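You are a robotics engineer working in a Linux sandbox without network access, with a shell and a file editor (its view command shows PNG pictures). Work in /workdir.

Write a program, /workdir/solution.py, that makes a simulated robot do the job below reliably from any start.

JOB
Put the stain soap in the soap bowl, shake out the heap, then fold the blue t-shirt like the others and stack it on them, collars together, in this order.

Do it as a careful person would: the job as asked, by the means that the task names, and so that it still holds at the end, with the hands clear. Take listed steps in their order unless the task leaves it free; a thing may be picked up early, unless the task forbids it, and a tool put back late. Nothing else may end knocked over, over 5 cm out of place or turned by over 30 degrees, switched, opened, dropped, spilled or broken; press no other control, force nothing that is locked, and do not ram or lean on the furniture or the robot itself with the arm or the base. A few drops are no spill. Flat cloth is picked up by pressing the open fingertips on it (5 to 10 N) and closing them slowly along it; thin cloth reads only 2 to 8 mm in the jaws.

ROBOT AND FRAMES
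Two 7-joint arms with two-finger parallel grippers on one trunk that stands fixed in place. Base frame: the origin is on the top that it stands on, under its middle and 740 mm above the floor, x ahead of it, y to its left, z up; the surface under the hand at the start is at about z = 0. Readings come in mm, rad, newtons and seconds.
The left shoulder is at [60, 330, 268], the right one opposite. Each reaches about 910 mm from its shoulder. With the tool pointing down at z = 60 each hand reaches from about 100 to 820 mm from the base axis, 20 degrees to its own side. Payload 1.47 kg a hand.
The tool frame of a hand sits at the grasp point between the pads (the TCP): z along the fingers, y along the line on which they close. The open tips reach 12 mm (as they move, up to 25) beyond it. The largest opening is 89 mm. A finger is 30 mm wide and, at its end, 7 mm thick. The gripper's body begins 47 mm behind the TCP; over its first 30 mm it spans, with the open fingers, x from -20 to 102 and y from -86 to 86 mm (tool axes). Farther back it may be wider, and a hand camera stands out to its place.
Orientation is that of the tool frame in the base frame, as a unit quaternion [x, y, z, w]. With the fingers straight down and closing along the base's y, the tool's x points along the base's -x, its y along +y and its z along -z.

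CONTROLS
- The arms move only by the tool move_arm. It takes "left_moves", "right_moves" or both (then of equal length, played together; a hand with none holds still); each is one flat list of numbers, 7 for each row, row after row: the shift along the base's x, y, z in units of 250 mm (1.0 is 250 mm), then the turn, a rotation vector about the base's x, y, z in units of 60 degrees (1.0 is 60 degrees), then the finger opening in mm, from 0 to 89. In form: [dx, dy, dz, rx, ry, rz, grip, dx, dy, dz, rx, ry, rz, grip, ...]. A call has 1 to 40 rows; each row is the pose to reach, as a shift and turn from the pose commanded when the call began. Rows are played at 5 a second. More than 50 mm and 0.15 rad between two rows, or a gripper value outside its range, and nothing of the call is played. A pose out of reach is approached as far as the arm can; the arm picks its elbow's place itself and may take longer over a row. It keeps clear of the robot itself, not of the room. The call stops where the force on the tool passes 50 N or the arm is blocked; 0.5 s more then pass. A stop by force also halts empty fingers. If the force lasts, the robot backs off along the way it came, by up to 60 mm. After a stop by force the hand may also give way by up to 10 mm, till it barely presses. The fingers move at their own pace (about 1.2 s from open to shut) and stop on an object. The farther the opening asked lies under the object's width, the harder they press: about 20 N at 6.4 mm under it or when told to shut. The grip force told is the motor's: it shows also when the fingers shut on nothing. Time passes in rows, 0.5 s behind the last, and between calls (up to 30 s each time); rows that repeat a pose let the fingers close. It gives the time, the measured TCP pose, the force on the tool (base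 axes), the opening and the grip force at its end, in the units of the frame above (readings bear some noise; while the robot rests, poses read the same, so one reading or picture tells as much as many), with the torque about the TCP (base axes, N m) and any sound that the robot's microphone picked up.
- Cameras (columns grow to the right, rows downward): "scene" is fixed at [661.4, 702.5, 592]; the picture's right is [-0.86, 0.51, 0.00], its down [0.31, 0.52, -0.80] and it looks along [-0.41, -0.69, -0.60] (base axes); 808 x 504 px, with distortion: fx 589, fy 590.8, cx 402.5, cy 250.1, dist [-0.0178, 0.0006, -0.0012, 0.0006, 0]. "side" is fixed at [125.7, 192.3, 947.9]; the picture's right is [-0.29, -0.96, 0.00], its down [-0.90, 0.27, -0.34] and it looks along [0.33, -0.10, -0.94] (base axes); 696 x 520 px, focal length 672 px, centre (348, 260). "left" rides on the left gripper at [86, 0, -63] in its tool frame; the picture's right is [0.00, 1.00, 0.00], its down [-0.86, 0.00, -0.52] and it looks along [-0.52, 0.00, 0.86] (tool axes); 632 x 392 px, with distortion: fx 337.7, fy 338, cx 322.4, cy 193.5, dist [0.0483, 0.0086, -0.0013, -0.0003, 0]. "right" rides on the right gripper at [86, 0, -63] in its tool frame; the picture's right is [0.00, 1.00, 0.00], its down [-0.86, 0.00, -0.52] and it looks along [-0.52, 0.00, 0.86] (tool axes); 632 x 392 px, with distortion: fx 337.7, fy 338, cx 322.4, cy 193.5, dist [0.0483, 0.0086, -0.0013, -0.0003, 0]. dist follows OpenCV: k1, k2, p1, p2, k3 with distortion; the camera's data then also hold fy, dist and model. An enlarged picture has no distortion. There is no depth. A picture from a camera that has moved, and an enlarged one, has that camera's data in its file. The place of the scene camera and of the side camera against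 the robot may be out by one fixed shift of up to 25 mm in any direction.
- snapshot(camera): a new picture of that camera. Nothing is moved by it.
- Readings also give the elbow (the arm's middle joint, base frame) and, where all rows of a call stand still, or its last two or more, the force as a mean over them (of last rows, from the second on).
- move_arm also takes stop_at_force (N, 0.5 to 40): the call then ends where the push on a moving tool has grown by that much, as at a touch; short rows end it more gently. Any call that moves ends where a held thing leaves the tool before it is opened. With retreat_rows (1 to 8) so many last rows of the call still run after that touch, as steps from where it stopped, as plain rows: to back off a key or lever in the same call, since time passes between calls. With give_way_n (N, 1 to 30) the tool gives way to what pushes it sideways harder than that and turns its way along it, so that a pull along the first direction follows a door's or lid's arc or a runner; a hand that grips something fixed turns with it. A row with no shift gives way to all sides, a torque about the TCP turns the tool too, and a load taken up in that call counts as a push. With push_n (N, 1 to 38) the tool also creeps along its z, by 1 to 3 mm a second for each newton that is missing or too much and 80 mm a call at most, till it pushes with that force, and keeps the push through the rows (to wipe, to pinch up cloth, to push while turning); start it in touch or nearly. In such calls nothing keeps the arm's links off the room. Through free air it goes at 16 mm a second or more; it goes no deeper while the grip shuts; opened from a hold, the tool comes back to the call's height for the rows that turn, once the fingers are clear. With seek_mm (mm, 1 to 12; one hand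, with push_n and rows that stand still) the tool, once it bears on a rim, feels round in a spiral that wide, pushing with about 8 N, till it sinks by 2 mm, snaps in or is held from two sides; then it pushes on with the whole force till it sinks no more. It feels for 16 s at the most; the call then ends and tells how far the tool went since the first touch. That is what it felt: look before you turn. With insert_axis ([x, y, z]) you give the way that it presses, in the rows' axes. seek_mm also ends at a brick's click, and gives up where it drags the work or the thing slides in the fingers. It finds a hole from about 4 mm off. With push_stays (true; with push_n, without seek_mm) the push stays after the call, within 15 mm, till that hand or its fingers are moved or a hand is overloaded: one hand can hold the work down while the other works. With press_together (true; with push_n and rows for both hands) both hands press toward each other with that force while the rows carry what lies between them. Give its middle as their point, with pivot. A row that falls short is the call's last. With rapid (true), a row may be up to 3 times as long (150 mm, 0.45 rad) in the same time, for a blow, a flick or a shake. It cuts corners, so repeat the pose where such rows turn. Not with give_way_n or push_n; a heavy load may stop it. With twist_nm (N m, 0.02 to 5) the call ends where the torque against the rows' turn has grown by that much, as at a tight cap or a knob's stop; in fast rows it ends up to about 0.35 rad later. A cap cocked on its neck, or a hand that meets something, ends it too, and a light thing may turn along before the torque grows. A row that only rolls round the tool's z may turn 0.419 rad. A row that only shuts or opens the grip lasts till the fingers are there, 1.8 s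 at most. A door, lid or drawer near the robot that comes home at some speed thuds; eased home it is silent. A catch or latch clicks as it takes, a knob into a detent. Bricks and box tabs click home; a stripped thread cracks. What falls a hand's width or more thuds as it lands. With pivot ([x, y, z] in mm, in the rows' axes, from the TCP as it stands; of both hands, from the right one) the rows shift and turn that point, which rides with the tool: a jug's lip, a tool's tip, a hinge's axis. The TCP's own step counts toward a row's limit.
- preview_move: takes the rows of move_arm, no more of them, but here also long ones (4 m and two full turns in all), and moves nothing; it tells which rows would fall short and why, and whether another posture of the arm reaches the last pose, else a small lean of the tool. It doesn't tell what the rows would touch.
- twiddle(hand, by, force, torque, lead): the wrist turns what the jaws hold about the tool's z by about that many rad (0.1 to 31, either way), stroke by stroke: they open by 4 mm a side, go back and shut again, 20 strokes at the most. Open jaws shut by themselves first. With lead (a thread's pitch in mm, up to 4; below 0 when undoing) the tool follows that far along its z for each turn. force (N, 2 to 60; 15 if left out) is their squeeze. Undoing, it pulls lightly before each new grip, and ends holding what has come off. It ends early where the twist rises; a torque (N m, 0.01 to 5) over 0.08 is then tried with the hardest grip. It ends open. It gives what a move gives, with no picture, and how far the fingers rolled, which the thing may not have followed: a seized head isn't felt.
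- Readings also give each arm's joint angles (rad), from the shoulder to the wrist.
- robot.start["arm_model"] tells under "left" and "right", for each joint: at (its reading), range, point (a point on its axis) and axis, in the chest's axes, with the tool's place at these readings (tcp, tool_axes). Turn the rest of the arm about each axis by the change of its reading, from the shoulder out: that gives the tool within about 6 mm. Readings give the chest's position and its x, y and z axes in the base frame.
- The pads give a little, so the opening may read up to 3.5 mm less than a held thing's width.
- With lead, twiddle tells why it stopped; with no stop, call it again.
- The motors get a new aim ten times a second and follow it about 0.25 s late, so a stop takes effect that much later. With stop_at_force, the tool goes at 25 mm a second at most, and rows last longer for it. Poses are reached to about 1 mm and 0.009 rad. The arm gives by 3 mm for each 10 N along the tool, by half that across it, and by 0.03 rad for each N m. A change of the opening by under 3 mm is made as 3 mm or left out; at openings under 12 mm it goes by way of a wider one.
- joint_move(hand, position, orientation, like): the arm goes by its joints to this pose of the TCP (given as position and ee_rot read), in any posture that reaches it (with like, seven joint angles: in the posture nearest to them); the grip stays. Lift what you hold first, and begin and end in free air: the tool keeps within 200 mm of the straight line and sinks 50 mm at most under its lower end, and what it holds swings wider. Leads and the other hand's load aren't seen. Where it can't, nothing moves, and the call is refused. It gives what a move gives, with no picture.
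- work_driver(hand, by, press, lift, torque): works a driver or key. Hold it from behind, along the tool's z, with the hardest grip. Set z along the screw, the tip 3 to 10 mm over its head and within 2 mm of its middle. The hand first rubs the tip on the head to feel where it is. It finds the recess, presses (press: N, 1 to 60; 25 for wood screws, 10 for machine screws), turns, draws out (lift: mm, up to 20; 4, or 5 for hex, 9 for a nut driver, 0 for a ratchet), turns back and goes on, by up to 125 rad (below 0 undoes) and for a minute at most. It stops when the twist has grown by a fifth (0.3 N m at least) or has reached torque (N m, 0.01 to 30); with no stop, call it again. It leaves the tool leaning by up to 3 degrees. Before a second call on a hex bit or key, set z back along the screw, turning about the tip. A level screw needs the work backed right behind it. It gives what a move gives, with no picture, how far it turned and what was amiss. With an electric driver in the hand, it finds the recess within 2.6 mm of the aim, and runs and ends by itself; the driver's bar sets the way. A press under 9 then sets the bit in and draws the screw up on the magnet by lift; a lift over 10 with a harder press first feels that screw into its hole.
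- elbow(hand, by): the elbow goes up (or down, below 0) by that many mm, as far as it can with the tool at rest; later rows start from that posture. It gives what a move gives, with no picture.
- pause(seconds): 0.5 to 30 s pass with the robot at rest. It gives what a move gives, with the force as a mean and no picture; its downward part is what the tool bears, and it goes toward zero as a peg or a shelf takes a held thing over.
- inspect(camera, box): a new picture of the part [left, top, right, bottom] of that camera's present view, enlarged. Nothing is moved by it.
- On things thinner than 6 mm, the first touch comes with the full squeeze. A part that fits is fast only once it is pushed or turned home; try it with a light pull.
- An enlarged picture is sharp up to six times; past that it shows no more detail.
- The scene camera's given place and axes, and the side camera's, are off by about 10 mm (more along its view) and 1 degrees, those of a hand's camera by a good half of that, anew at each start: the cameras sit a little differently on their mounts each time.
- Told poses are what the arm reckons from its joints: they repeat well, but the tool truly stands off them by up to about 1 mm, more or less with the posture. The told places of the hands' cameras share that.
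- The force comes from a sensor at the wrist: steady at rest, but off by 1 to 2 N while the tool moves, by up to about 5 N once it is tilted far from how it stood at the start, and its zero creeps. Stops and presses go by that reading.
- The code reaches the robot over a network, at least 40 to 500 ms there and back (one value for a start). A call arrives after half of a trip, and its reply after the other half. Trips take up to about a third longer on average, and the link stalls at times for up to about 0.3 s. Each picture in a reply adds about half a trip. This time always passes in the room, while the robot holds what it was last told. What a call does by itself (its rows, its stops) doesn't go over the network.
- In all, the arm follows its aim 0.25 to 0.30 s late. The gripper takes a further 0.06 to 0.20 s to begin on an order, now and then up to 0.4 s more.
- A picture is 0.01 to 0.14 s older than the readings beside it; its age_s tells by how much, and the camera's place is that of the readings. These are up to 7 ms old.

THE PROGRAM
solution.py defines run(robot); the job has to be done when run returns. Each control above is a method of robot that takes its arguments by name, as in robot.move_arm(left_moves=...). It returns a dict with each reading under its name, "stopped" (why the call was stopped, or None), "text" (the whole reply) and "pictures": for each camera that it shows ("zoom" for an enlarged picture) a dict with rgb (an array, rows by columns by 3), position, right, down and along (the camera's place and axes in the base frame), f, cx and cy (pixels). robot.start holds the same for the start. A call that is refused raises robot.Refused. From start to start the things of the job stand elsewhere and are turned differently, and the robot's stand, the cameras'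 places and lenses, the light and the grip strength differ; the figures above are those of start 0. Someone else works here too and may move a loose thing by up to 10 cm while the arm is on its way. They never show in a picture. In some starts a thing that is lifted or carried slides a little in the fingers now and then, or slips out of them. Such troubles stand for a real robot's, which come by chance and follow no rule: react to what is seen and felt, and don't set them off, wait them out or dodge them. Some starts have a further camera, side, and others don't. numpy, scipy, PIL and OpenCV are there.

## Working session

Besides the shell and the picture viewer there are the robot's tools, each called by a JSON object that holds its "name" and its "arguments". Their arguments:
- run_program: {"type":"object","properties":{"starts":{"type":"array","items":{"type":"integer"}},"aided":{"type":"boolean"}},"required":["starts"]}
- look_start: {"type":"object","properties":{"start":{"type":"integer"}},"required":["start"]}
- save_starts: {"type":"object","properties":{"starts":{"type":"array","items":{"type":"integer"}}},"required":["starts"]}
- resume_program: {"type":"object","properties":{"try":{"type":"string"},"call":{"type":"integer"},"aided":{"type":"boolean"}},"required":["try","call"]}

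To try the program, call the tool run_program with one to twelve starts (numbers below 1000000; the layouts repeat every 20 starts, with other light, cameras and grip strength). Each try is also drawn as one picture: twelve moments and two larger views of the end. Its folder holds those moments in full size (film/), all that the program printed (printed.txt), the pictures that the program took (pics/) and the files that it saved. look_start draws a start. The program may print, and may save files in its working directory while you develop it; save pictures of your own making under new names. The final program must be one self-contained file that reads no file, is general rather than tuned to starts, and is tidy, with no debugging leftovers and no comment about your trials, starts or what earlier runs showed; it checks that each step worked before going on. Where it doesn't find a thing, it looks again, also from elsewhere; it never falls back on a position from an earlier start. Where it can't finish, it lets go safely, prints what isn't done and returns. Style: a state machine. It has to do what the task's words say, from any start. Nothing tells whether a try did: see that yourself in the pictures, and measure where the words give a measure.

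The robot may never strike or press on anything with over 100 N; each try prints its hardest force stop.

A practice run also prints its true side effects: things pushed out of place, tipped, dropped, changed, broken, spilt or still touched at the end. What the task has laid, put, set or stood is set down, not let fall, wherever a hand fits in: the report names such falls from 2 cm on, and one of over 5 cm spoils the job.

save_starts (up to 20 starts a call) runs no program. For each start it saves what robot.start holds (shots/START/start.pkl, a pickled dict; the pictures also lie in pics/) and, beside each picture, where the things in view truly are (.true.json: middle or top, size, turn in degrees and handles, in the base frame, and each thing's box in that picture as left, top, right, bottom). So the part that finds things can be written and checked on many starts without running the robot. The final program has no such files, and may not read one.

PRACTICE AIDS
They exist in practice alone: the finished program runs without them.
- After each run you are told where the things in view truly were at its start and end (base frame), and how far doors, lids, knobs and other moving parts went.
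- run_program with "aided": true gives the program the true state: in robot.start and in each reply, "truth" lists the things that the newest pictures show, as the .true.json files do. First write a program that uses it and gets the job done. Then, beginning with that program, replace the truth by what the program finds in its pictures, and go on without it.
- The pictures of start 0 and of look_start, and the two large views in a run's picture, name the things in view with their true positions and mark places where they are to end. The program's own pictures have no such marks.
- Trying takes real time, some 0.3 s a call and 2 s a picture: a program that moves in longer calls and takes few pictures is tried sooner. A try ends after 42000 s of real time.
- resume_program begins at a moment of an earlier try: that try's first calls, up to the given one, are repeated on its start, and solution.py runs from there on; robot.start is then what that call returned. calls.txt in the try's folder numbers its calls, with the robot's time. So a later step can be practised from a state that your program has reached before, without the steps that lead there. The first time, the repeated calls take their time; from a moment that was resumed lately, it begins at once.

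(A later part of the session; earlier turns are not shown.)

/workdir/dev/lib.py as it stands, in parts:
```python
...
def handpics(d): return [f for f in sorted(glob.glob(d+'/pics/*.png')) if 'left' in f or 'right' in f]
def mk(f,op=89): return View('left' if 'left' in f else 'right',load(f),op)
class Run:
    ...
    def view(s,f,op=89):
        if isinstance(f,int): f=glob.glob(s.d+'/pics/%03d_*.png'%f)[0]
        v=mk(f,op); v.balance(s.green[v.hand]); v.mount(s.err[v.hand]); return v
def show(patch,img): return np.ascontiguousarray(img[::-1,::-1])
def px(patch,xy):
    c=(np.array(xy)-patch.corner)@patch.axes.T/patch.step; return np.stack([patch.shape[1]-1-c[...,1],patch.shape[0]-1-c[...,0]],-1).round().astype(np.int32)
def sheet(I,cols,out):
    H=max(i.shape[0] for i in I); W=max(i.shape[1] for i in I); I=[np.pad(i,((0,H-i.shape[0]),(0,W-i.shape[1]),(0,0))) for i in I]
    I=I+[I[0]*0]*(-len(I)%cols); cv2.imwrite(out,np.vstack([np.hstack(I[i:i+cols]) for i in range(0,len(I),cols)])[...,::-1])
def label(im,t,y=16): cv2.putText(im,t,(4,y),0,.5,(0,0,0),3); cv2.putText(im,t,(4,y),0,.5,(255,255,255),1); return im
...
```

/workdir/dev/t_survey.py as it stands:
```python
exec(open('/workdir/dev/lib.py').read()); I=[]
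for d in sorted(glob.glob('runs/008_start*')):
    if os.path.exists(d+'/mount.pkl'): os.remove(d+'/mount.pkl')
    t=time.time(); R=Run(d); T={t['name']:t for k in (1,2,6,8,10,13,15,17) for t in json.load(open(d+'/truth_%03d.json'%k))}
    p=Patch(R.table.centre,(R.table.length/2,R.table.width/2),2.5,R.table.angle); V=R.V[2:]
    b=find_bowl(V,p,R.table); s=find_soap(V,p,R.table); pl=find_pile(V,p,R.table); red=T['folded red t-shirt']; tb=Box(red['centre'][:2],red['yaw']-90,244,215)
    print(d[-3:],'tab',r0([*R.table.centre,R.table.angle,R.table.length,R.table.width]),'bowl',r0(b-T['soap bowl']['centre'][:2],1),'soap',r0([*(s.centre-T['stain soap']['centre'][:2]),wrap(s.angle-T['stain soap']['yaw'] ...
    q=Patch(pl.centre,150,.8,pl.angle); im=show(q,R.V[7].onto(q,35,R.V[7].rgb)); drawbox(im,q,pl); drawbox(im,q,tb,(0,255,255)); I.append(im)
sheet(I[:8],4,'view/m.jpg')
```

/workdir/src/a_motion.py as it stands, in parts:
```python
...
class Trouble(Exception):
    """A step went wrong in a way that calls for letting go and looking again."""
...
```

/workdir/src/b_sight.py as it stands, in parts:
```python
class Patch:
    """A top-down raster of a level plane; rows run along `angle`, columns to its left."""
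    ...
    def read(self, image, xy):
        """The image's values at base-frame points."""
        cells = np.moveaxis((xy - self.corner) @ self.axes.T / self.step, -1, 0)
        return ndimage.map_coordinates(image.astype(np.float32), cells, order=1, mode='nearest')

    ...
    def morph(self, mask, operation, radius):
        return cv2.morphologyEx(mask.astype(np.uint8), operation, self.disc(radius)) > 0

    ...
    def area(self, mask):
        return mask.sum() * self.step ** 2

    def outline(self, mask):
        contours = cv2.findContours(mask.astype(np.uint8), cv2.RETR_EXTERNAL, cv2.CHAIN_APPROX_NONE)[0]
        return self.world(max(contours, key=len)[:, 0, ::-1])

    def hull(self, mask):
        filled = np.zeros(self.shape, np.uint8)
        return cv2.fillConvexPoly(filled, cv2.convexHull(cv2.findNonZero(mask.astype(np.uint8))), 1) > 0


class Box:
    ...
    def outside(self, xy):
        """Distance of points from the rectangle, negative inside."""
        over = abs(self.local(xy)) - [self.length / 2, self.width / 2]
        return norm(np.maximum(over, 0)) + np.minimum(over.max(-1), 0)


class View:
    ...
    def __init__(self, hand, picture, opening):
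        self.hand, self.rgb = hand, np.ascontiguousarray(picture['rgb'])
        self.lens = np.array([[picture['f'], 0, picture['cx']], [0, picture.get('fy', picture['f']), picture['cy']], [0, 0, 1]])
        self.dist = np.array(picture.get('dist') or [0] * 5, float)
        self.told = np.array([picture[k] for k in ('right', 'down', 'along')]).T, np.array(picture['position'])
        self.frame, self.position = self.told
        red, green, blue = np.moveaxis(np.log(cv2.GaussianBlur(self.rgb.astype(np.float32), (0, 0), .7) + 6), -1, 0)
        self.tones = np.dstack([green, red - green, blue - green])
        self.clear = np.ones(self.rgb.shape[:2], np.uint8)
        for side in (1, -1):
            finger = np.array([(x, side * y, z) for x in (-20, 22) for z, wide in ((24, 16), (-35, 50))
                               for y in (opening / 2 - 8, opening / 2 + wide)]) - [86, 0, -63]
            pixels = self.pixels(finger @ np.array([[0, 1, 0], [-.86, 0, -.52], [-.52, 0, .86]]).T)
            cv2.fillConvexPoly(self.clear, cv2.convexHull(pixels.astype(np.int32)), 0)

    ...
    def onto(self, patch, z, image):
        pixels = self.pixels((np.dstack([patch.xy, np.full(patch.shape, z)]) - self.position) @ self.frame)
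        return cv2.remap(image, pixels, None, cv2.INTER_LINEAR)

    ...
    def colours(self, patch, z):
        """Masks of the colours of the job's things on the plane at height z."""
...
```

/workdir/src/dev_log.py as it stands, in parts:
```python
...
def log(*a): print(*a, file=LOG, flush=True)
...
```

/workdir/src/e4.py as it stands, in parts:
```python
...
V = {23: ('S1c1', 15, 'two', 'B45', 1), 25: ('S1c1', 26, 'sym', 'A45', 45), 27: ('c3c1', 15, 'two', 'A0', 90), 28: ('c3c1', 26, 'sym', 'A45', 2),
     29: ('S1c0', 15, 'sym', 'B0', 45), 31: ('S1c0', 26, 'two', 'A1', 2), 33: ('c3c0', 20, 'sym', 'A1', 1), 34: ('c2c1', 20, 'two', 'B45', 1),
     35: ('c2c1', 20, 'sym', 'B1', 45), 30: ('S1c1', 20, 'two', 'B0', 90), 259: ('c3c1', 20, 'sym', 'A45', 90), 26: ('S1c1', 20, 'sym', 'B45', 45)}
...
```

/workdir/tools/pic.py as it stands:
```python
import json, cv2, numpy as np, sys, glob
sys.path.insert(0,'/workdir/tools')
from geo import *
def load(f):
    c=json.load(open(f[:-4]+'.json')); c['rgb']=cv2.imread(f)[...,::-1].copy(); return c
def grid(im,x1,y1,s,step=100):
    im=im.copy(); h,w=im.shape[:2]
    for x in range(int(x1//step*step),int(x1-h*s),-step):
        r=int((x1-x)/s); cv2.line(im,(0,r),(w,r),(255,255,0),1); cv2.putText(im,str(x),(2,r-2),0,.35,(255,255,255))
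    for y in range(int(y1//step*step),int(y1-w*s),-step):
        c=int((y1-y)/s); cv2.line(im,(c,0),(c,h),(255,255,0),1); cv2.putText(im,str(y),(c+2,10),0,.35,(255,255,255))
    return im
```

View /workdir/view/m.jpg

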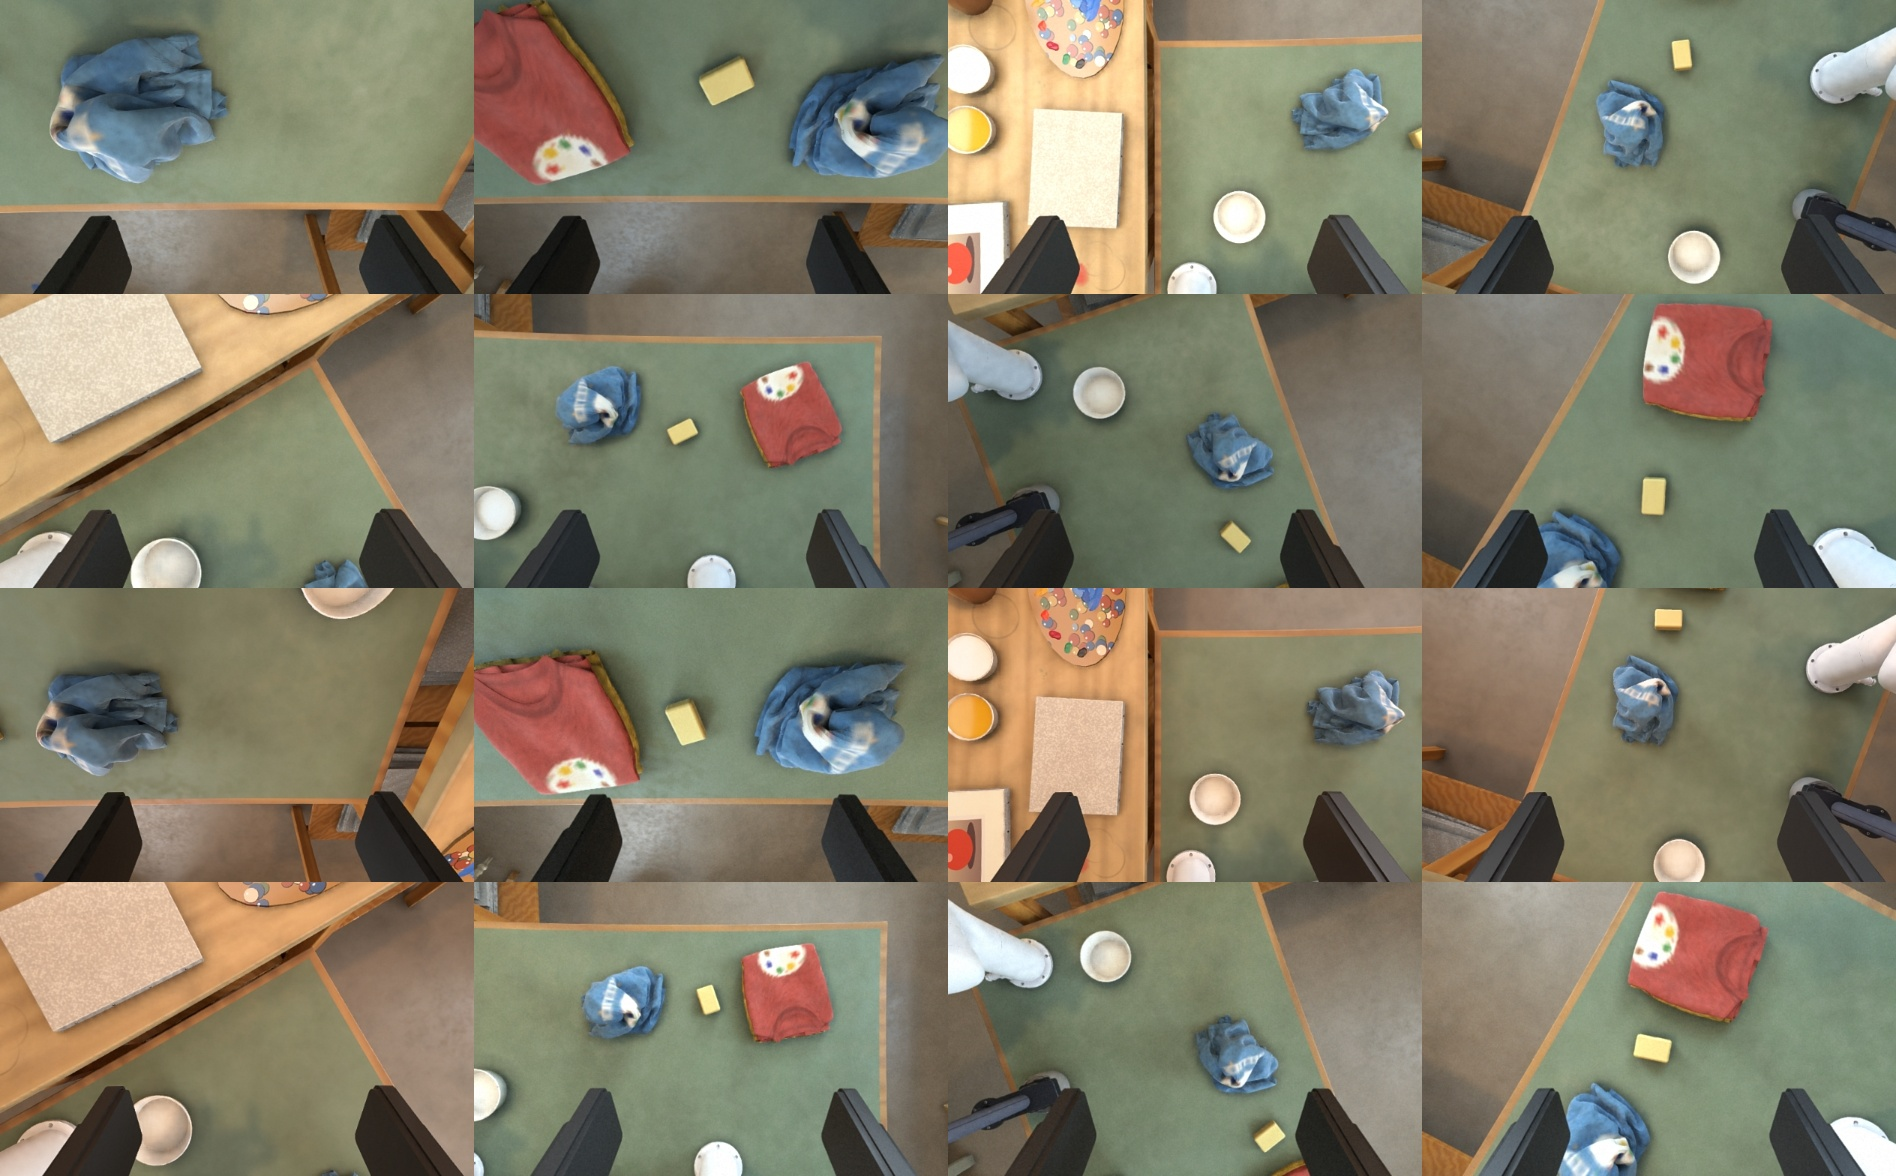

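```bash
cd /workdir && cat > dev/t_masks.py <<'E'
exec(open('/workdir/dev/lib.py').read()); I=[]
COL=dict(green=(0,120,0),blue=(0,0,255),red=(255,0,0),yellow=(255,255,0),white=(255,255,255))
for a in sys.argv[1:]:
    d,k=a.split(':'); R=Run('runs/'+d); v=R.V[int(k)]; p=Patch((350,-100),(450,750),3); c=v.colours(p,30); im=np.zeros(p.shape+(3,),np.uint8); im[c['seen']]=60
    for n in COL: im[c[n]]=COL[n]
    I+=[show(p,v.onto(p,30,v.rgb)),show(p,im)]
sheet(I,4,'view/m.jpg')
E
python3 dev/t_masks.py 008_start27:5 008_start27:7 008_start31:2 008_start34:2
```

```text
(no output)
```

View /workdir/view/m.jpg

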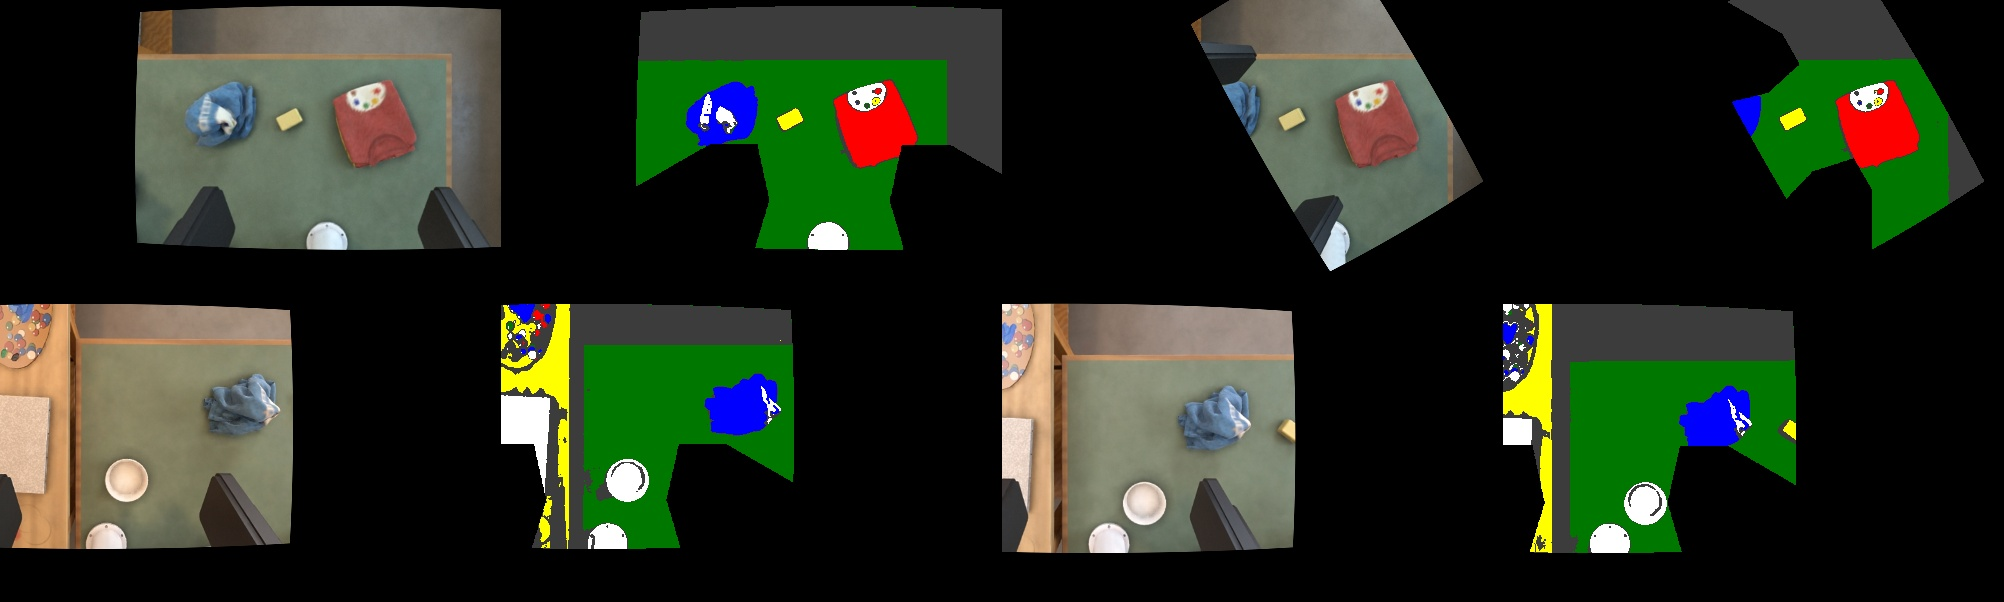

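```bash
cd /workdir && python3 - <<'E'
s=open('src/b_sight.py').read()
s=s.replace("""for x in (-20, 22) for z, wide in ((24, 16), (-35, 50))
                               for y in (opening / 2 - 8, opening / 2 + wide)])""","""for z, thick, wide in ((27 - opening / 7, 12, 10), (-35, 25, 22))
                               for x in (-wide, wide) for y in (opening / 2 - 4, opening / 2 + thick)])""")
open('src/b_sight.py','w').write(s)
E
python3 dev/t_survey.py; python3 - <<'E'
exec(open('/workdir/dev/lib.py').read()); I=[]
for d,k,op in [(23,5,89),(27,5,89),(31,2,89),(34,2,89),(28,5,89),(35,2,89),(25,8,70),(25,14,45)]:
    f=handpics('/workdir/runs/008_start%d'%d)[2+k]; v=mk(f,op); im=v.rgb.copy(); im[v.clear==0,0]=150; I.append(cv2.resize(im,None,fx=.6,fy=.6))
a=cv2.imread('/workdir/view/m.jpg')[...,::-1]; sheet(I,4,'/workdir/view/m2.jpg'); sheet([a,cv2.imread('/workdir/view/m2.jpg')[...,::-1]],1,'/workdir/view/m.jpg')
E
```

```text
t23 tab [300, -172, 90, 1172, 780] bowl [0.4, 1.5] soap [1, 0, -1, 69, 44] pile [-1.5, 0.9, -1.1, 227.0, 202.9] z [-7, 8] 1.2
t25 tab [300, -176, 90, 1180, 780] bowl [-1.2, 0.0] soap [0, 2, 0, 70, 45] pile [-1.1, 0.6, -1.2, 228.9, 204.8] z [13, 1] 1.4
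259 tab [300, -72, 90, 1180, 780] bowl [-1.3, 0.2] soap [3, -2, 1, 68, 42] pile [-2.0, 1.5, -0.6, 228.7, 205.2] z [-5, -5] 1.3
t26 tab [300, -76, 90, 1172, 780] bowl [-1.0, 1.2] soap [1, 1, 0, 71, 45] pile [-1.3, 1.4, -0.3, 228.0, 205.0] z [5, -2] 1.2
t27 tab [248, -124, 90, 1172, 772] bowl [1.3, 1.5] soap [1, 2, 1, 72, 45] pile [-0.3, 1.6, -1.2, 228.6, 205.4] z [8, 9] 1.3
t28 tab [304, -172, 90, 1172, 772] bowl [2.9, -0.3] soap [3, 0, 0, 69, 46] pile [-0.5, 1.5, -1.0, 228.2, 203.6] z [3, 1] 1.3
t29 tab [300, -172, 90, 1172, 780] bowl [0.7, 0.3] soap [2, 1, -5, 68, 48] pile [-0.1, 0.5, -0.4, 228.6, 204.9] z [7, 3] 1.2
t30 tab [300, -72, 90, 1180, 780] bowl [-0.0, 0.9] soap [1, -2, 0, 66, 45] pile [-1.5, 0.4, -1.5, 227.3, 206.4] z [3, -3] 1.3
t31 tab [300, -172, 90, 1172, 780] bowl [0.8, 2.1] soap [-1, 4, 0, 70, 42] pile [-1.5, 3.7, -1.0, 225.4, 201.8] z [6, 0] 1.2
t33 tab [300, -172, 90, 1172, 780] bowl [0.9, 0.3] soap [1, 1, 0, 70, 45] pile [-1.7, 1.2, -1.3, 226.6, 202.8] z [10, -6] 1.3
t34 tab [252, -124, 90, 1172, 780] bowl [0.5, 0.6] soap [1, 1, 0, 70, 46] pile [-0.3, 0.3, -1.0, 227.8, 204.7] z [-5, 6] 1.2
t35 tab [300, -176, 90, 1180, 780] bowl [-0.4, 0.9] soap [2, -1, -1, 70, 45] pile [-1.3, -0.6, -1.5, 227.5, 204.5] z [11, 5] 1.3
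```

View /workdir/view/m.jpg

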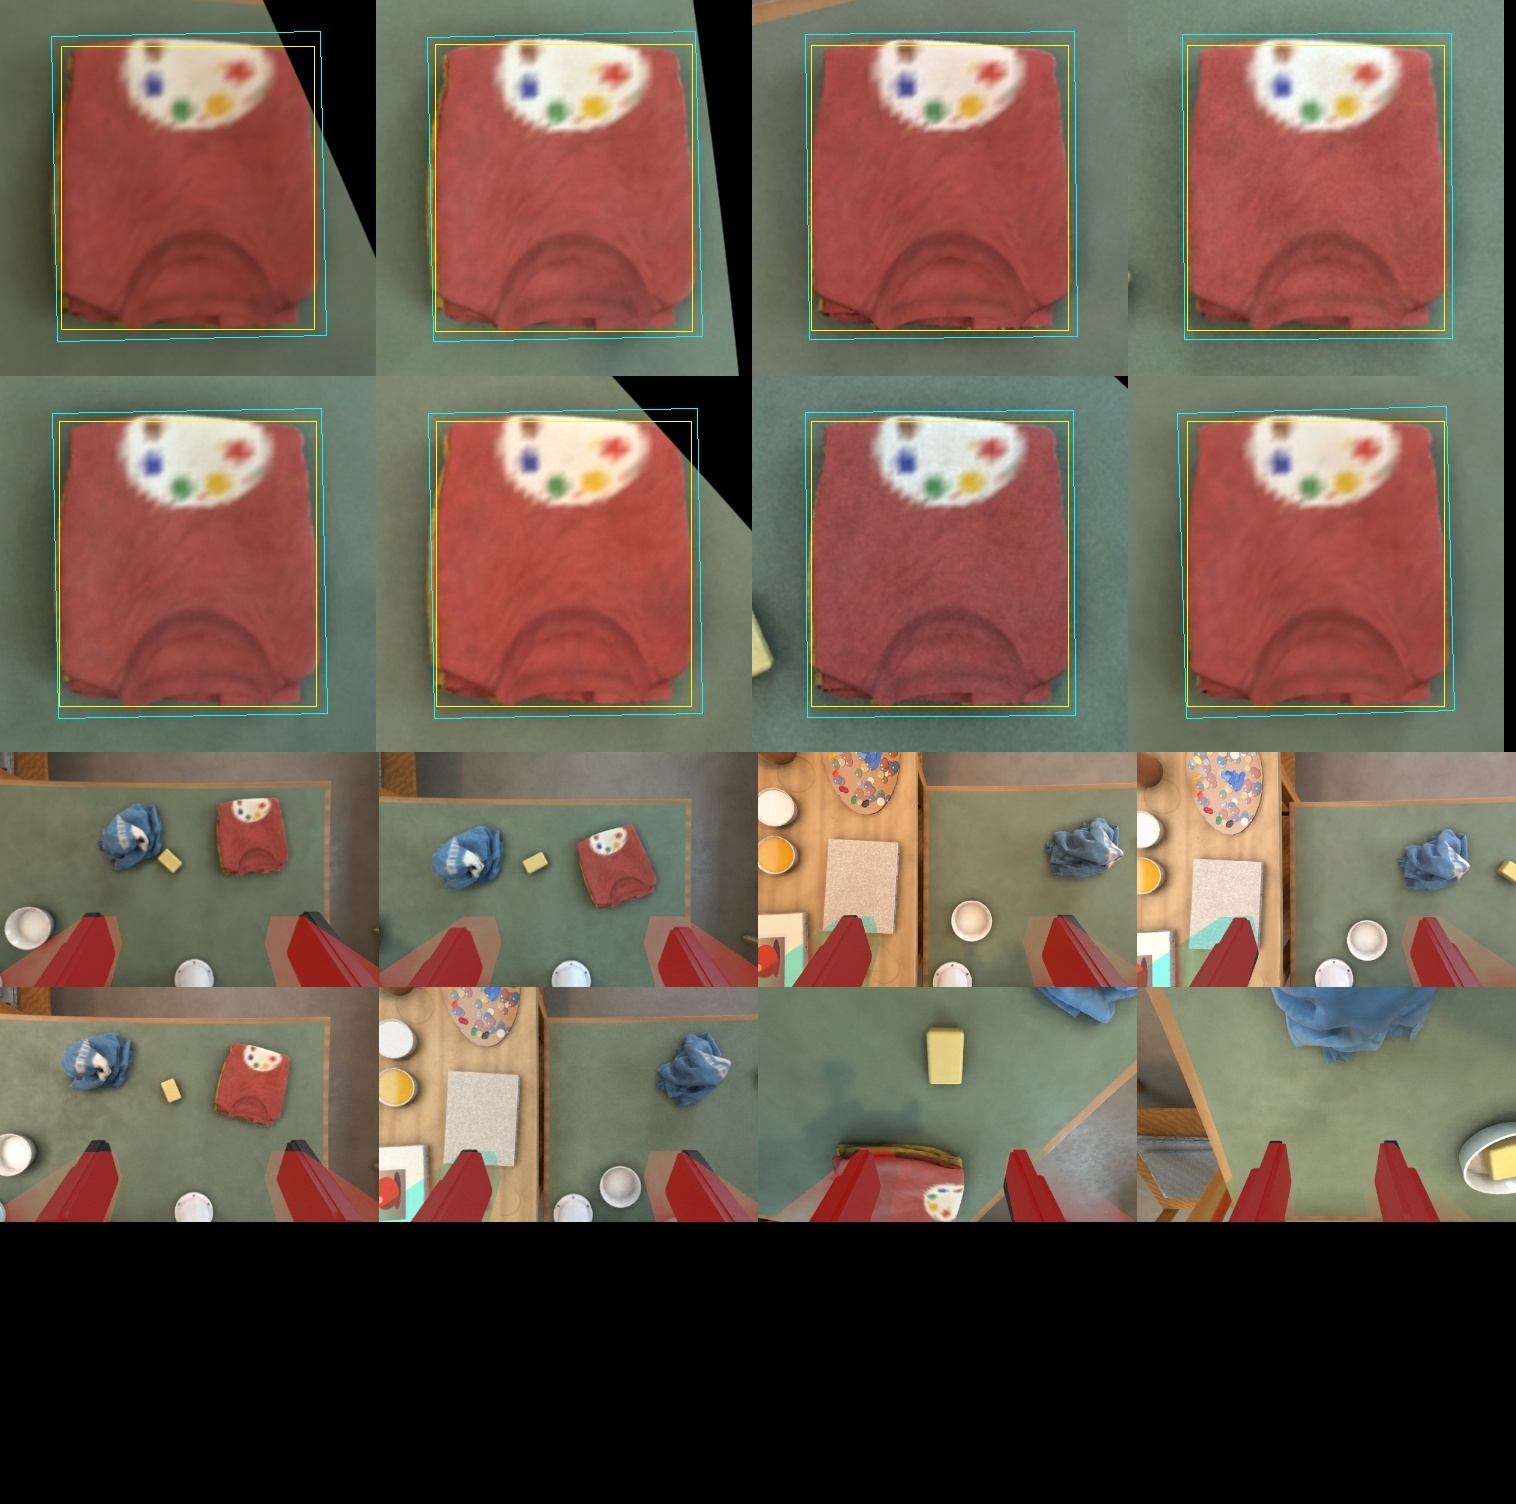

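```bash
cd /workdir && sed -i 's|((27 - opening / 7, 12, 10), (-35, 25, 22))|((33 - opening / 7, 12, 10), (-35, 25, 22))|' src/b_sight.py && cat > src/c_cloth.py <<'E'


class Cloth:
    """The blue shirt as one view shows it: its silhouette, outline and print."""

    def __init__(self, view, table, z=4.0):
        self.patch = patch = Patch(view.position, (520, 640), 2.0)
        colours = view.colours(patch, z)
        blue = patch.morph(colours['blue'], cv2.MORPH_OPEN, 3)
        blobs = [b for b in patch.blobs(blue, 1500) if table.outside(patch.xy[b].mean(0)) < 0]
        if not blobs:
            raise Trouble('the blue shirt is not in view')
        blue = np.any(blobs, 0)
        around = patch.morph(patch.hull(blue), cv2.MORPH_ERODE, 2)
        marks = [b for b in patch.blobs(colours['white'], 60) if around[b].mean() > .7 and patch.depth(blue)[b].max() > -7]
        self.motif = np.any(marks, 0) if marks else np.zeros(patch.shape, bool)
        self.mask = ndimage.binary_fill_holes(patch.blobs(patch.morph(blue | self.motif, cv2.MORPH_CLOSE, 4), 0)[0])
        self.motif &= self.mask
        self.whole = not (patch.morph(~colours['seen'], cv2.MORPH_DILATE, 4) & self.mask).any()
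        self.light = view.onto(patch, z, view.tones)[..., 0]
        self.field = patch.depth(self.mask)
        self.outline, self.points = patch.outline(self.mask), patch.xy[self.mask]
        self.centre, self.area = self.points.mean(0), patch.area(self.mask)

    def depth(self, xy):
        return self.patch.read(self.field, xy)
E
cat >> dev/lib.py <<'E'
def looks(d):
    fs=sorted(glob.glob(d+'/pics/*.png')); out=[]
    for i,f in enumerate(fs):
        if 'scene' in f and i>4 and 'scene' not in fs[i-1] and fs[i-1][-8:]==fs[i-2][-8:] and json.load(open(fs[i-2][:-3]+'json'))['position'][2]>550: out.append(fs[i-2])
    return out
def pic(v,c,half,s,z=4,ang=0,outline=True):
    q=Patch((c.points.min(0)+c.points.max(0))/2,half,s,ang); im=show(q,v.onto(q,z,v.rgb))
    if outline: cv2.polylines(im,[px(q,c.outline)],True,(255,255,0),1)
    return q,im
E
cat > dev/t_st.py <<'E'
exec(open('/workdir/dev/lib.py').read()); I=[]
for d in sorted(glob.glob('runs/008_start*')):
    R=Run(d); L=looks(d); print(d,[int(os.path.basename(f)[:3]) for f in L])
    for f in L[1:]:
        v=R.view(f); c=Cloth(v,R.table)
        if c.area<60000 and not I or c.area<60000 and I[-1][0]!=d: continue
        if c.area<125000 and any(a==d and b>150000 for a,b,_ in I): break
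        q,im=pic(v,c,(300,330),1.75); label(im,'%s:%s %d %d %s'%(d.split('start')[1],os.path.basename(f)[:3],c.area/1000,c.patch.area(c.motif)/100,'' if c.whole else 'CUT')); I.append((d,c.area,im))
print(len(I)); sheet([i[2] for i in I][:30],5,'view/m.jpg')
E
python3 dev/t_st.py
```

```text
runs/008_start23 [38, 47, 75, 100, 120, 138, 157, 175]
runs/008_start25 [38, 45, 74, 99, 115, 132, 159, 177, 197]
runs/008_start259 [37, 43, 72, 98, 114, 130, 157, 176]
runs/008_start26 [38, 45, 72, 99, 118, 136, 162, 180, 199]
runs/008_start27 []
runs/008_start28 [38, 45, 74, 101, 124, 140, 157, 175, 193, 209]
runs/008_start29 [38, 45, 74, 99, 115, 132, 159, 165, 184]
runs/008_start30 [38, 45, 73, 98, 118, 137, 143]
runs/008_start31 [37, 57, 65, 92, 117, 136, 155, 172, 189]
runs/008_start33 [38, 47, 75, 102, 127, 143, 160, 185, 202, 218]
runs/008_start34 [38, 45, 74, 101]
runs/008_start35 [38, 59, 66, 95, 121, 145, 161, 178, 204, 220, 227]
32
```

View /workdir/view/m.jpg

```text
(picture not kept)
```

```bash
cd /workdir && python3 - <<'E'
import re,glob
for d in ['23','25','28','31','33']:
    L=open(f'runs/008_start{d}/log.txt').read().split('\n'); prev=0; pl=''
    for l in L:
        m=re.match(r'(\d+) (move_arm|joint_move) t ([\d.]+) real (\d+)',l)
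        if not m: continue
        t=float(m[3])
        if 'push_n' in l: print(d,m[1],'dt %.1f'%(t-prev),'real',m[4],'|',re.findall(r'[LR] \[-?\d+, -?\d+, (\d+)\]',pl),l[m.end():].split('|')[0].replace("{'push_n': 7}",''))
        prev=t; pl=l
E
sed -n 74,135p runs/008_start25/log.txt | grep -v snapshot | cut -c1-60
```

```text
23 49 dt 7.6 real 461 | ['44', '45']  10  L [501, -30, 28] 6.8 [-1.7, -0.2, 7.4] R [612, -193, 30] 6.4 [-1.6, -1.0, 7.0]   
23 70 dt 3.7 real 141 | ['32', '32']  7  L [489, -18, 27] 3.6 [0.0, -1.3, 5.5] R [526, -330, 27] 4.0 [1.2, 0.5, 5.3]   
23 89 dt 7.0 real 271 | ['32', '33']  7  L [183, -8, 27] 5.2 [-0.3, -0.1, 7.6] R [474, 177, 27] 4.0 [0.5, -1.5, 7.0]   
23 106 dt 4.1 real 172 | ['32', '32']  7  L [263, -292, 27] 3.2 [-0.4, 2.1, 7.8] R [604, -230, 29] 4.4 [0.5, -0.9, 6.8]   
23 123 dt 7.5 real 220 | ['43', '43']  9  L [178, -106, 32] 4.4 [2.3, -1.2, 8.7] R [214, -240, 31] 4.0 [0.9, 3.9, 7.0]   
23 139 dt 7.7 real 218 | ['48']  11  R [624, -47, 30] 6.0 [-1.4, -0.7, 7.2]   
25 48 dt 7.5 real 465 | ['45', '45']  10  L [512, 62, 28] 4.8 [-1.6, -0.1, 8.0] R [594, -117, 30] 6.4 [-0.5, -0.7, 6.8]   
25 70 dt 6.9 real 379 | ['32', '32']  7  L [477, 18, 28] 4.0 [-1.4, 0.8, 8.5] R [509, -284, 27] 3.6 [-1.2, 0.3, 7.2]   
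25 88 dt 6.9 real 215 | ['33']  7  L [466, 216, 27] 4.0 [-0.3, -1.6, 7.2]   
25 103 dt 6.9 real 227 | ['32']  7  R [594, -256, 26] 4.0 [-1.0, 1.6, 6.9]   
25 119 dt 2.9 real 106 | ['32']  7  R [208, 54, 29] 2.0 [0.5, -0.8, 6.0]   
25 128 dt 2.9 real 101 | ['32']  7  L [290, -250, 29] 2.9 [-0.3, 2.3, 6.7]   
25 144 dt 7.3 real 317 | ['40', '43']  9  L [590, 54, 29] 4.0 [-1.9, -2.3, 7.8] R [619, -76, 31] 4.0 [-2.4, 2.1, 8.2]   
25 161 dt 4.9 real 194 | ['48', '50']  11  L [204, -61, 35] 8.8 [2.6, -3.3, 7.8] R [251, -180, 36] 9.2 [0.9, 5.9, 9.3]   
28 48 dt 7.6 real 454 | ['44', '44']  10  L [475, 61, 27] 4.4 [-0.2, 0.4, 6.9] R [615, -107, 30] 6.7 [-1.4, -0.9, 7.5]   
28 70 dt 4.0 real 253 | ['32', '34']  7  L [407, 53, 27] 3.6 [-0.1, -0.1, 6.9] R [271, -230, 31] 8.0 [0.9, -1.0, 7.2]   
28 91 dt 3.8 real 152 | ['33', '35']  7  L [494, -46, 27] 4.4 [-1.2, -0.7, 7.1] R [531, -281, 30] 3.6 [-0.9, 0.2, 7.2]   
28 109 dt 7.0 real 220 | ['32']  7  L [459, 214, 27] 4.0 [1.0, -1.1, 6.6]   
28 124 dt 7.0 real 284 | ['32']  7  R [584, -147, 30] 6.1 [1.6, 1.2, 7.4]   
28 141 dt 7.1 real 238 | ['32', '32']  7  L [228, 26, 27] 6.1 [1.7, -2.4, 5.6] R [287, -193, 29] 6.7 [0.5, 0.8, 7.0]   
28 158 dt 7.4 real 214 | ['43', '43']  9  L [600, 77, 31] 4.0 [0.4, -1.7, 7.4] R [638, -21, 30] 4.0 [-2.0, 2.0, 7.8]   
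28 174 dt 4.6 real 142 | ['48']  11  R [344, -150, 33] 10.7 [-0.1, 2.3, 8.0]   
31 66 dt 7.4 real 497 | ['47', '44']  10  L [503, 20, 28] 4.4 [-1.1, 0.3, 5.8] R [435, -144, 31] 2.0 [-1.0, 0.1, 7.0]   
31 88 dt 6.8 real 330 | ['33', '32']  7  L [576, 111, 27] 4.0 [-0.3, 0.4, 6.7] R [646, -186, 28] 4.0 [-0.4, 0.0, 7.0]   
31 107 dt 6.8 real 242 | ['32', '33']  7  L [451, 259, 27] 4.0 [-0.5, -1.2, 7.6] R [201, 98, 27] 4.8 [-1.0, -1.1, 8.3]   
31 124 dt 3.8 real 174 | ['35', '32']  7  L [271, -206, 30] 2.4 [-0.3, 1.4, 8.0] R [584, -125, 28] 4.0 [-0.5, -0.5, 7.4]   
31 140 dt 4.0 real 123 | ['39']  9  L [591, 33, 27] 2.4 [-1.1, -0.2, 7.2]   
31 155 dt 5.4 real 287 | ['48']  11  R [308, -116, 34] 9.6 [0.2, 1.9, 6.8]   
33 49 dt 4.5 real 292 | ['45', '44']  10  L [389, -36, 27] 4.0 [0.1, 1.3, 6.4] R [482, -138, 31] 2.0 [-1.3, 0.3, 5.9]   
33 71 dt 7.1 real 299 | ['33', '32']  7  L [442, 50, 28] 4.4 [-0.7, -0.2, 7.3] R [327, -259, 27] 4.4 [0.5, 1.5, 6.8]   
33 93 dt 7.0 real 241 | ['32', '32']  7  L [610, 57, 27] 4.4 [-1.1, 0.0, 7.1] R [618, -263, 28] 4.0 [-1.5, 0.2, 8.1]   
33 111 dt 3.9 real 120 | ['32']  7  L [487, 237, 27] 3.6 [0.7, -1.5, 6.7]   
33 126 dt 7.1 real 511 | ['32']  7  R [607, -179, 30] 4.4 [0.1, -1.0, 6.6]   
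33 142 dt 3.1 real 87 | ['32']  7  R [191, 75, 28] 2.4 [0.2, -1.1, 7.0]   
33 151 dt 3.2 real 80 | ['33']  7  L [275, -224, 27] 2.4 [-0.1, 1.2, 5.8]   
33 166 dt 7.5 real 164 | ['41']  9  L [625, 14, 27] 3.2 [-0.7, -0.5, 6.3]   
33 182 dt 4.7 real 131 | ['48']  11  R [214, -89, 30] 7.6 [-1.4, 0.4, 8.0]   
69 move_arm t 119.6 real 69 4  L [475, 19, 32] 45.2 [0.0, 0.
70 move_arm t 126.5 real 379 7 {'push_n': 7} L [477, 18, 28]
71 move_arm t 129.8 real 141 9 {'rapid': True} L [390, 98, 6
72 move_arm t 131.8 real 73 7 {'rapid': True} L [393, 99, 61
74 move_arm t 137.2 real 202 19 {'rapid': True} L [170, 32, 
75 move_arm t 140.4 real 111 1  L [169, 32, 31] 39.6 [-0.3, 
76 move_arm t 142.0 real 34 4  L [170, 33, 149] 39.6 [-0.3, 
77 joint_move t 144.1 real 7   R [326, -371, 384] 39.6 [-0.4
78 move_arm t 145.8 real 6 1  L [170, 32, 149] 88.8 [0.0, 0.
79 joint_move t 148.7 real 8   L [338, -55, 591] 88.8 [-0.3,
81 move_arm t 150.5 real 5 4 {'rapid': True} L [399, 85, 560
fold side sleeve [np.float64(0.0), np.float64(0.0)] ['left']
84 joint_move t 153.3 real 7   L [326, 370, 384] 88.8 [-0.1,
85 move_arm t 155.0 real 5 1  L [326, 370, 384] 44.9 [-0.3, 
86 joint_move t 156.9 real 6   L [464, 217, 154] 44.9 [-0.4,
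87 move_arm t 158.2 real 13 3  L [464, 218, 33] 44.9 [-0.1, 
88 move_arm t 165.1 real 215 7 {'push_n': 7} L [466, 216, 27
89 move_arm t 168.8 real 143 15  L [539, -71, 39] 4.0 [-0.2,
91 move_arm t 170.6 real 51 1  L [538, -71, 39] 40.0 [-0.1, 
92 move_arm t 171.9 real 34 3  L [542, -87, 151] 40.0 [-0.4,
93 move_arm t 173.6 real 5 1  L [542, -87, 151] 88.8 [-0.3, 
94 joint_move t 175.4 real 5   L [338, -55, 591] 88.8 [0.0, 
96 move_arm t 177.1 real 4 4 {'rapid': True} L [399, 85, 560
fold side sleeve [np.float64(139.9), np.float64(0.0)] ['righ
99 joint_move t 180.1 real 8   L [326, 370, 384] 88.8 [-0.1,
100 move_arm t 181.2 real 3 1  R [326, -370, 384] 44.5 [-0.3
101 joint_move t 183.4 real 7   R [592, -257, 154] 44.5 [0.0
102 move_arm t 184.7 real 11 3  R [593, -257, 32] 44.5 [-0.1
103 move_arm t 191.6 real 227 7 {'push_n': 7} R [594, -256, 
104 move_arm t 195.9 real 147 14  R [518, 16, 38] 4.0 [0.0, 
106 move_arm t 198.4 real 69 1  R [518, 16, 37] 40.0 [0.0, 0
107 move_arm t 199.7 real 28 3  R [513, 32, 149] 40.0 [0.2, 
108 joint_move t 202.2 real 6   R [326, -371, 384] 40.0 [-1.
109 move_arm t 203.0 real 3 1  L [326, 370, 384] 88.8 [-0.1,
110 joint_move t 206.2 real 8   L [339, -54, 590] 88.8 [-0.1
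112 move_arm t 208.1 real 5 4 {'rapid': True} L [399, 86, 56
fold side hems [np.float64(76.3), np.float64(137.4)] ['left'
fold side hem [np.float64(1.6), np.float64(0.4)] ['right']
115 joint_move t 211.9 real 9   L [326, 370, 383] 88.8 [-0.2
116 move_arm t 213.0 real 3 1  R [326, -370, 384] 45.2 [-0.8
117 joint_move t 215.5 real 9   R [207, 52, 154] 45.2 [0.2, 
118 move_arm t 216.8 real 12 3  R [208, 53, 32] 45.2 [0.0, 0
119 move_arm t 219.7 real 106 7 {'push_n': 7} R [208, 54, 29
120 move_arm t 221.4 real 61 5  R [235, -58, 35] 2.0 [-0.5, 
122 move_arm t 223.1 real 55 1  R [235, -58, 34] 40.0 [0.1, 
123 move_arm t 224.4 real 41 3  R [239, -73, 150] 40.0 [0.1,
fold side hem [np.float64(0.0), np.float64(2.4)] ['left']
124 joint_move t 226.7 real 15   R [326, -371, 384] 40.0 [-0
```

```bash
cd /workdir && cat > dev/t_pk.py <<'E'
exec(open('/workdir/dev/lib.py').read()); I=[]
for d,ks in ((25,(159,177,197)),(28,(175,193,209)),(31,(155,172,189)),(259,(157,176)),(30,(137,))):
    R=Run('runs/008_start%d'%d)
    for k in ks:
        v=R.view(k); c=Cloth(v,R.table,8); z=45 if k in(197,209,189) else 8
        q,im=pic(v,c,(245,160) if c.area>70000 else (245,160),1,z,outline=False); label(im,'%d:%d'%(d,k)); I.append(im)
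sheet(I,6,'view/m.jpg')
E
python3 dev/t_pk.py; grep -h -B3 REFUSED runs/008*/log.txt | cut -c1-260
```

```text
154 joint_move t 258.8 real 9   L [326, 370, 383] 88.3 [0.3, -0.2, 0.0]   | q [-0.2, -0.8, -0.0, 2.3, 0.0, 1.5, -0.2]
155 move_arm t 260.2 real 4 1  L [326, 370, 384] 64.4 [0.1, -0.2, 0.0] R [326, -370, 384] 64.4 [0.7, 0.0, 0.7]   | q [-0.2, -0.8, -0.0, 2.3, 0.0, 1.5, -0.2] [-0.2, -0.8, -0.0, 2.3, 0.0, 1.5, -0.2]
156 joint_move t 262.5 real 7   L [202, 22, 154] 64.4 [-0.1, -0.2, -0.1]   | q [1.1, -0.3, 0.0, 2.6, 0.0, 0.9, 1.2]
157 joint_move REFUSED it found no way there; nothing moved
--
25 move_arm t 49.0 real 9 1  R [218, 321, 34] 58.4 [0.3, 0.1, -0.3]   | q [1.1, 1.0, 0.4, 1.2, -0.4, 1.0, 1.8]
26 move_arm t 50.5 real 4 3  R [218, 321, 154] 58.4 [0.3, 0.0, -0.5]   | q [1.1, 0.8, 0.4, 1.1, -0.3, 1.3, 1.8]
27 snapshot t 0.0 real 2 right {'own_corners': [[531, -29, 2], [453, -33, 1], [454, 90, 1], [499, -92, 3]], 'neck': [371, 59, 2], 'lies_open': 0.17, 'top_z': 128.0}
28 joint_move REFUSED it found no way there; nothing moved
--
124 joint_move t 231.8 real 8   L [326, 370, 384] 88.8 [-0.1, 0.0, 0.3]   | q [-0.2, -0.8, -0.0, 2.3, 0.0, 1.5, -0.2]
125 move_arm t 233.8 real 4 1  L [326, 370, 384] 64.8 [0.0, 0.2, 0.2] R [326, -370, 384] 64.8 [-0.2, -0.2, -0.2]   | q [-0.2, -0.8, -0.0, 2.3, 0.0, 1.5, -0.2] [-0.2, -0.8, -0.0, 2.3, 0.0, 1.5, -0.2]
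126 joint_move t 236.8 real 7   L [551, 141, 154] 64.8 [-0.1, 0.2, -0.1]   | q [0.4, 0.3, 0.0, 1.9, 0.0, 0.9, 0.6]
127 joint_move REFUSED it found no way there; nothing moved
```

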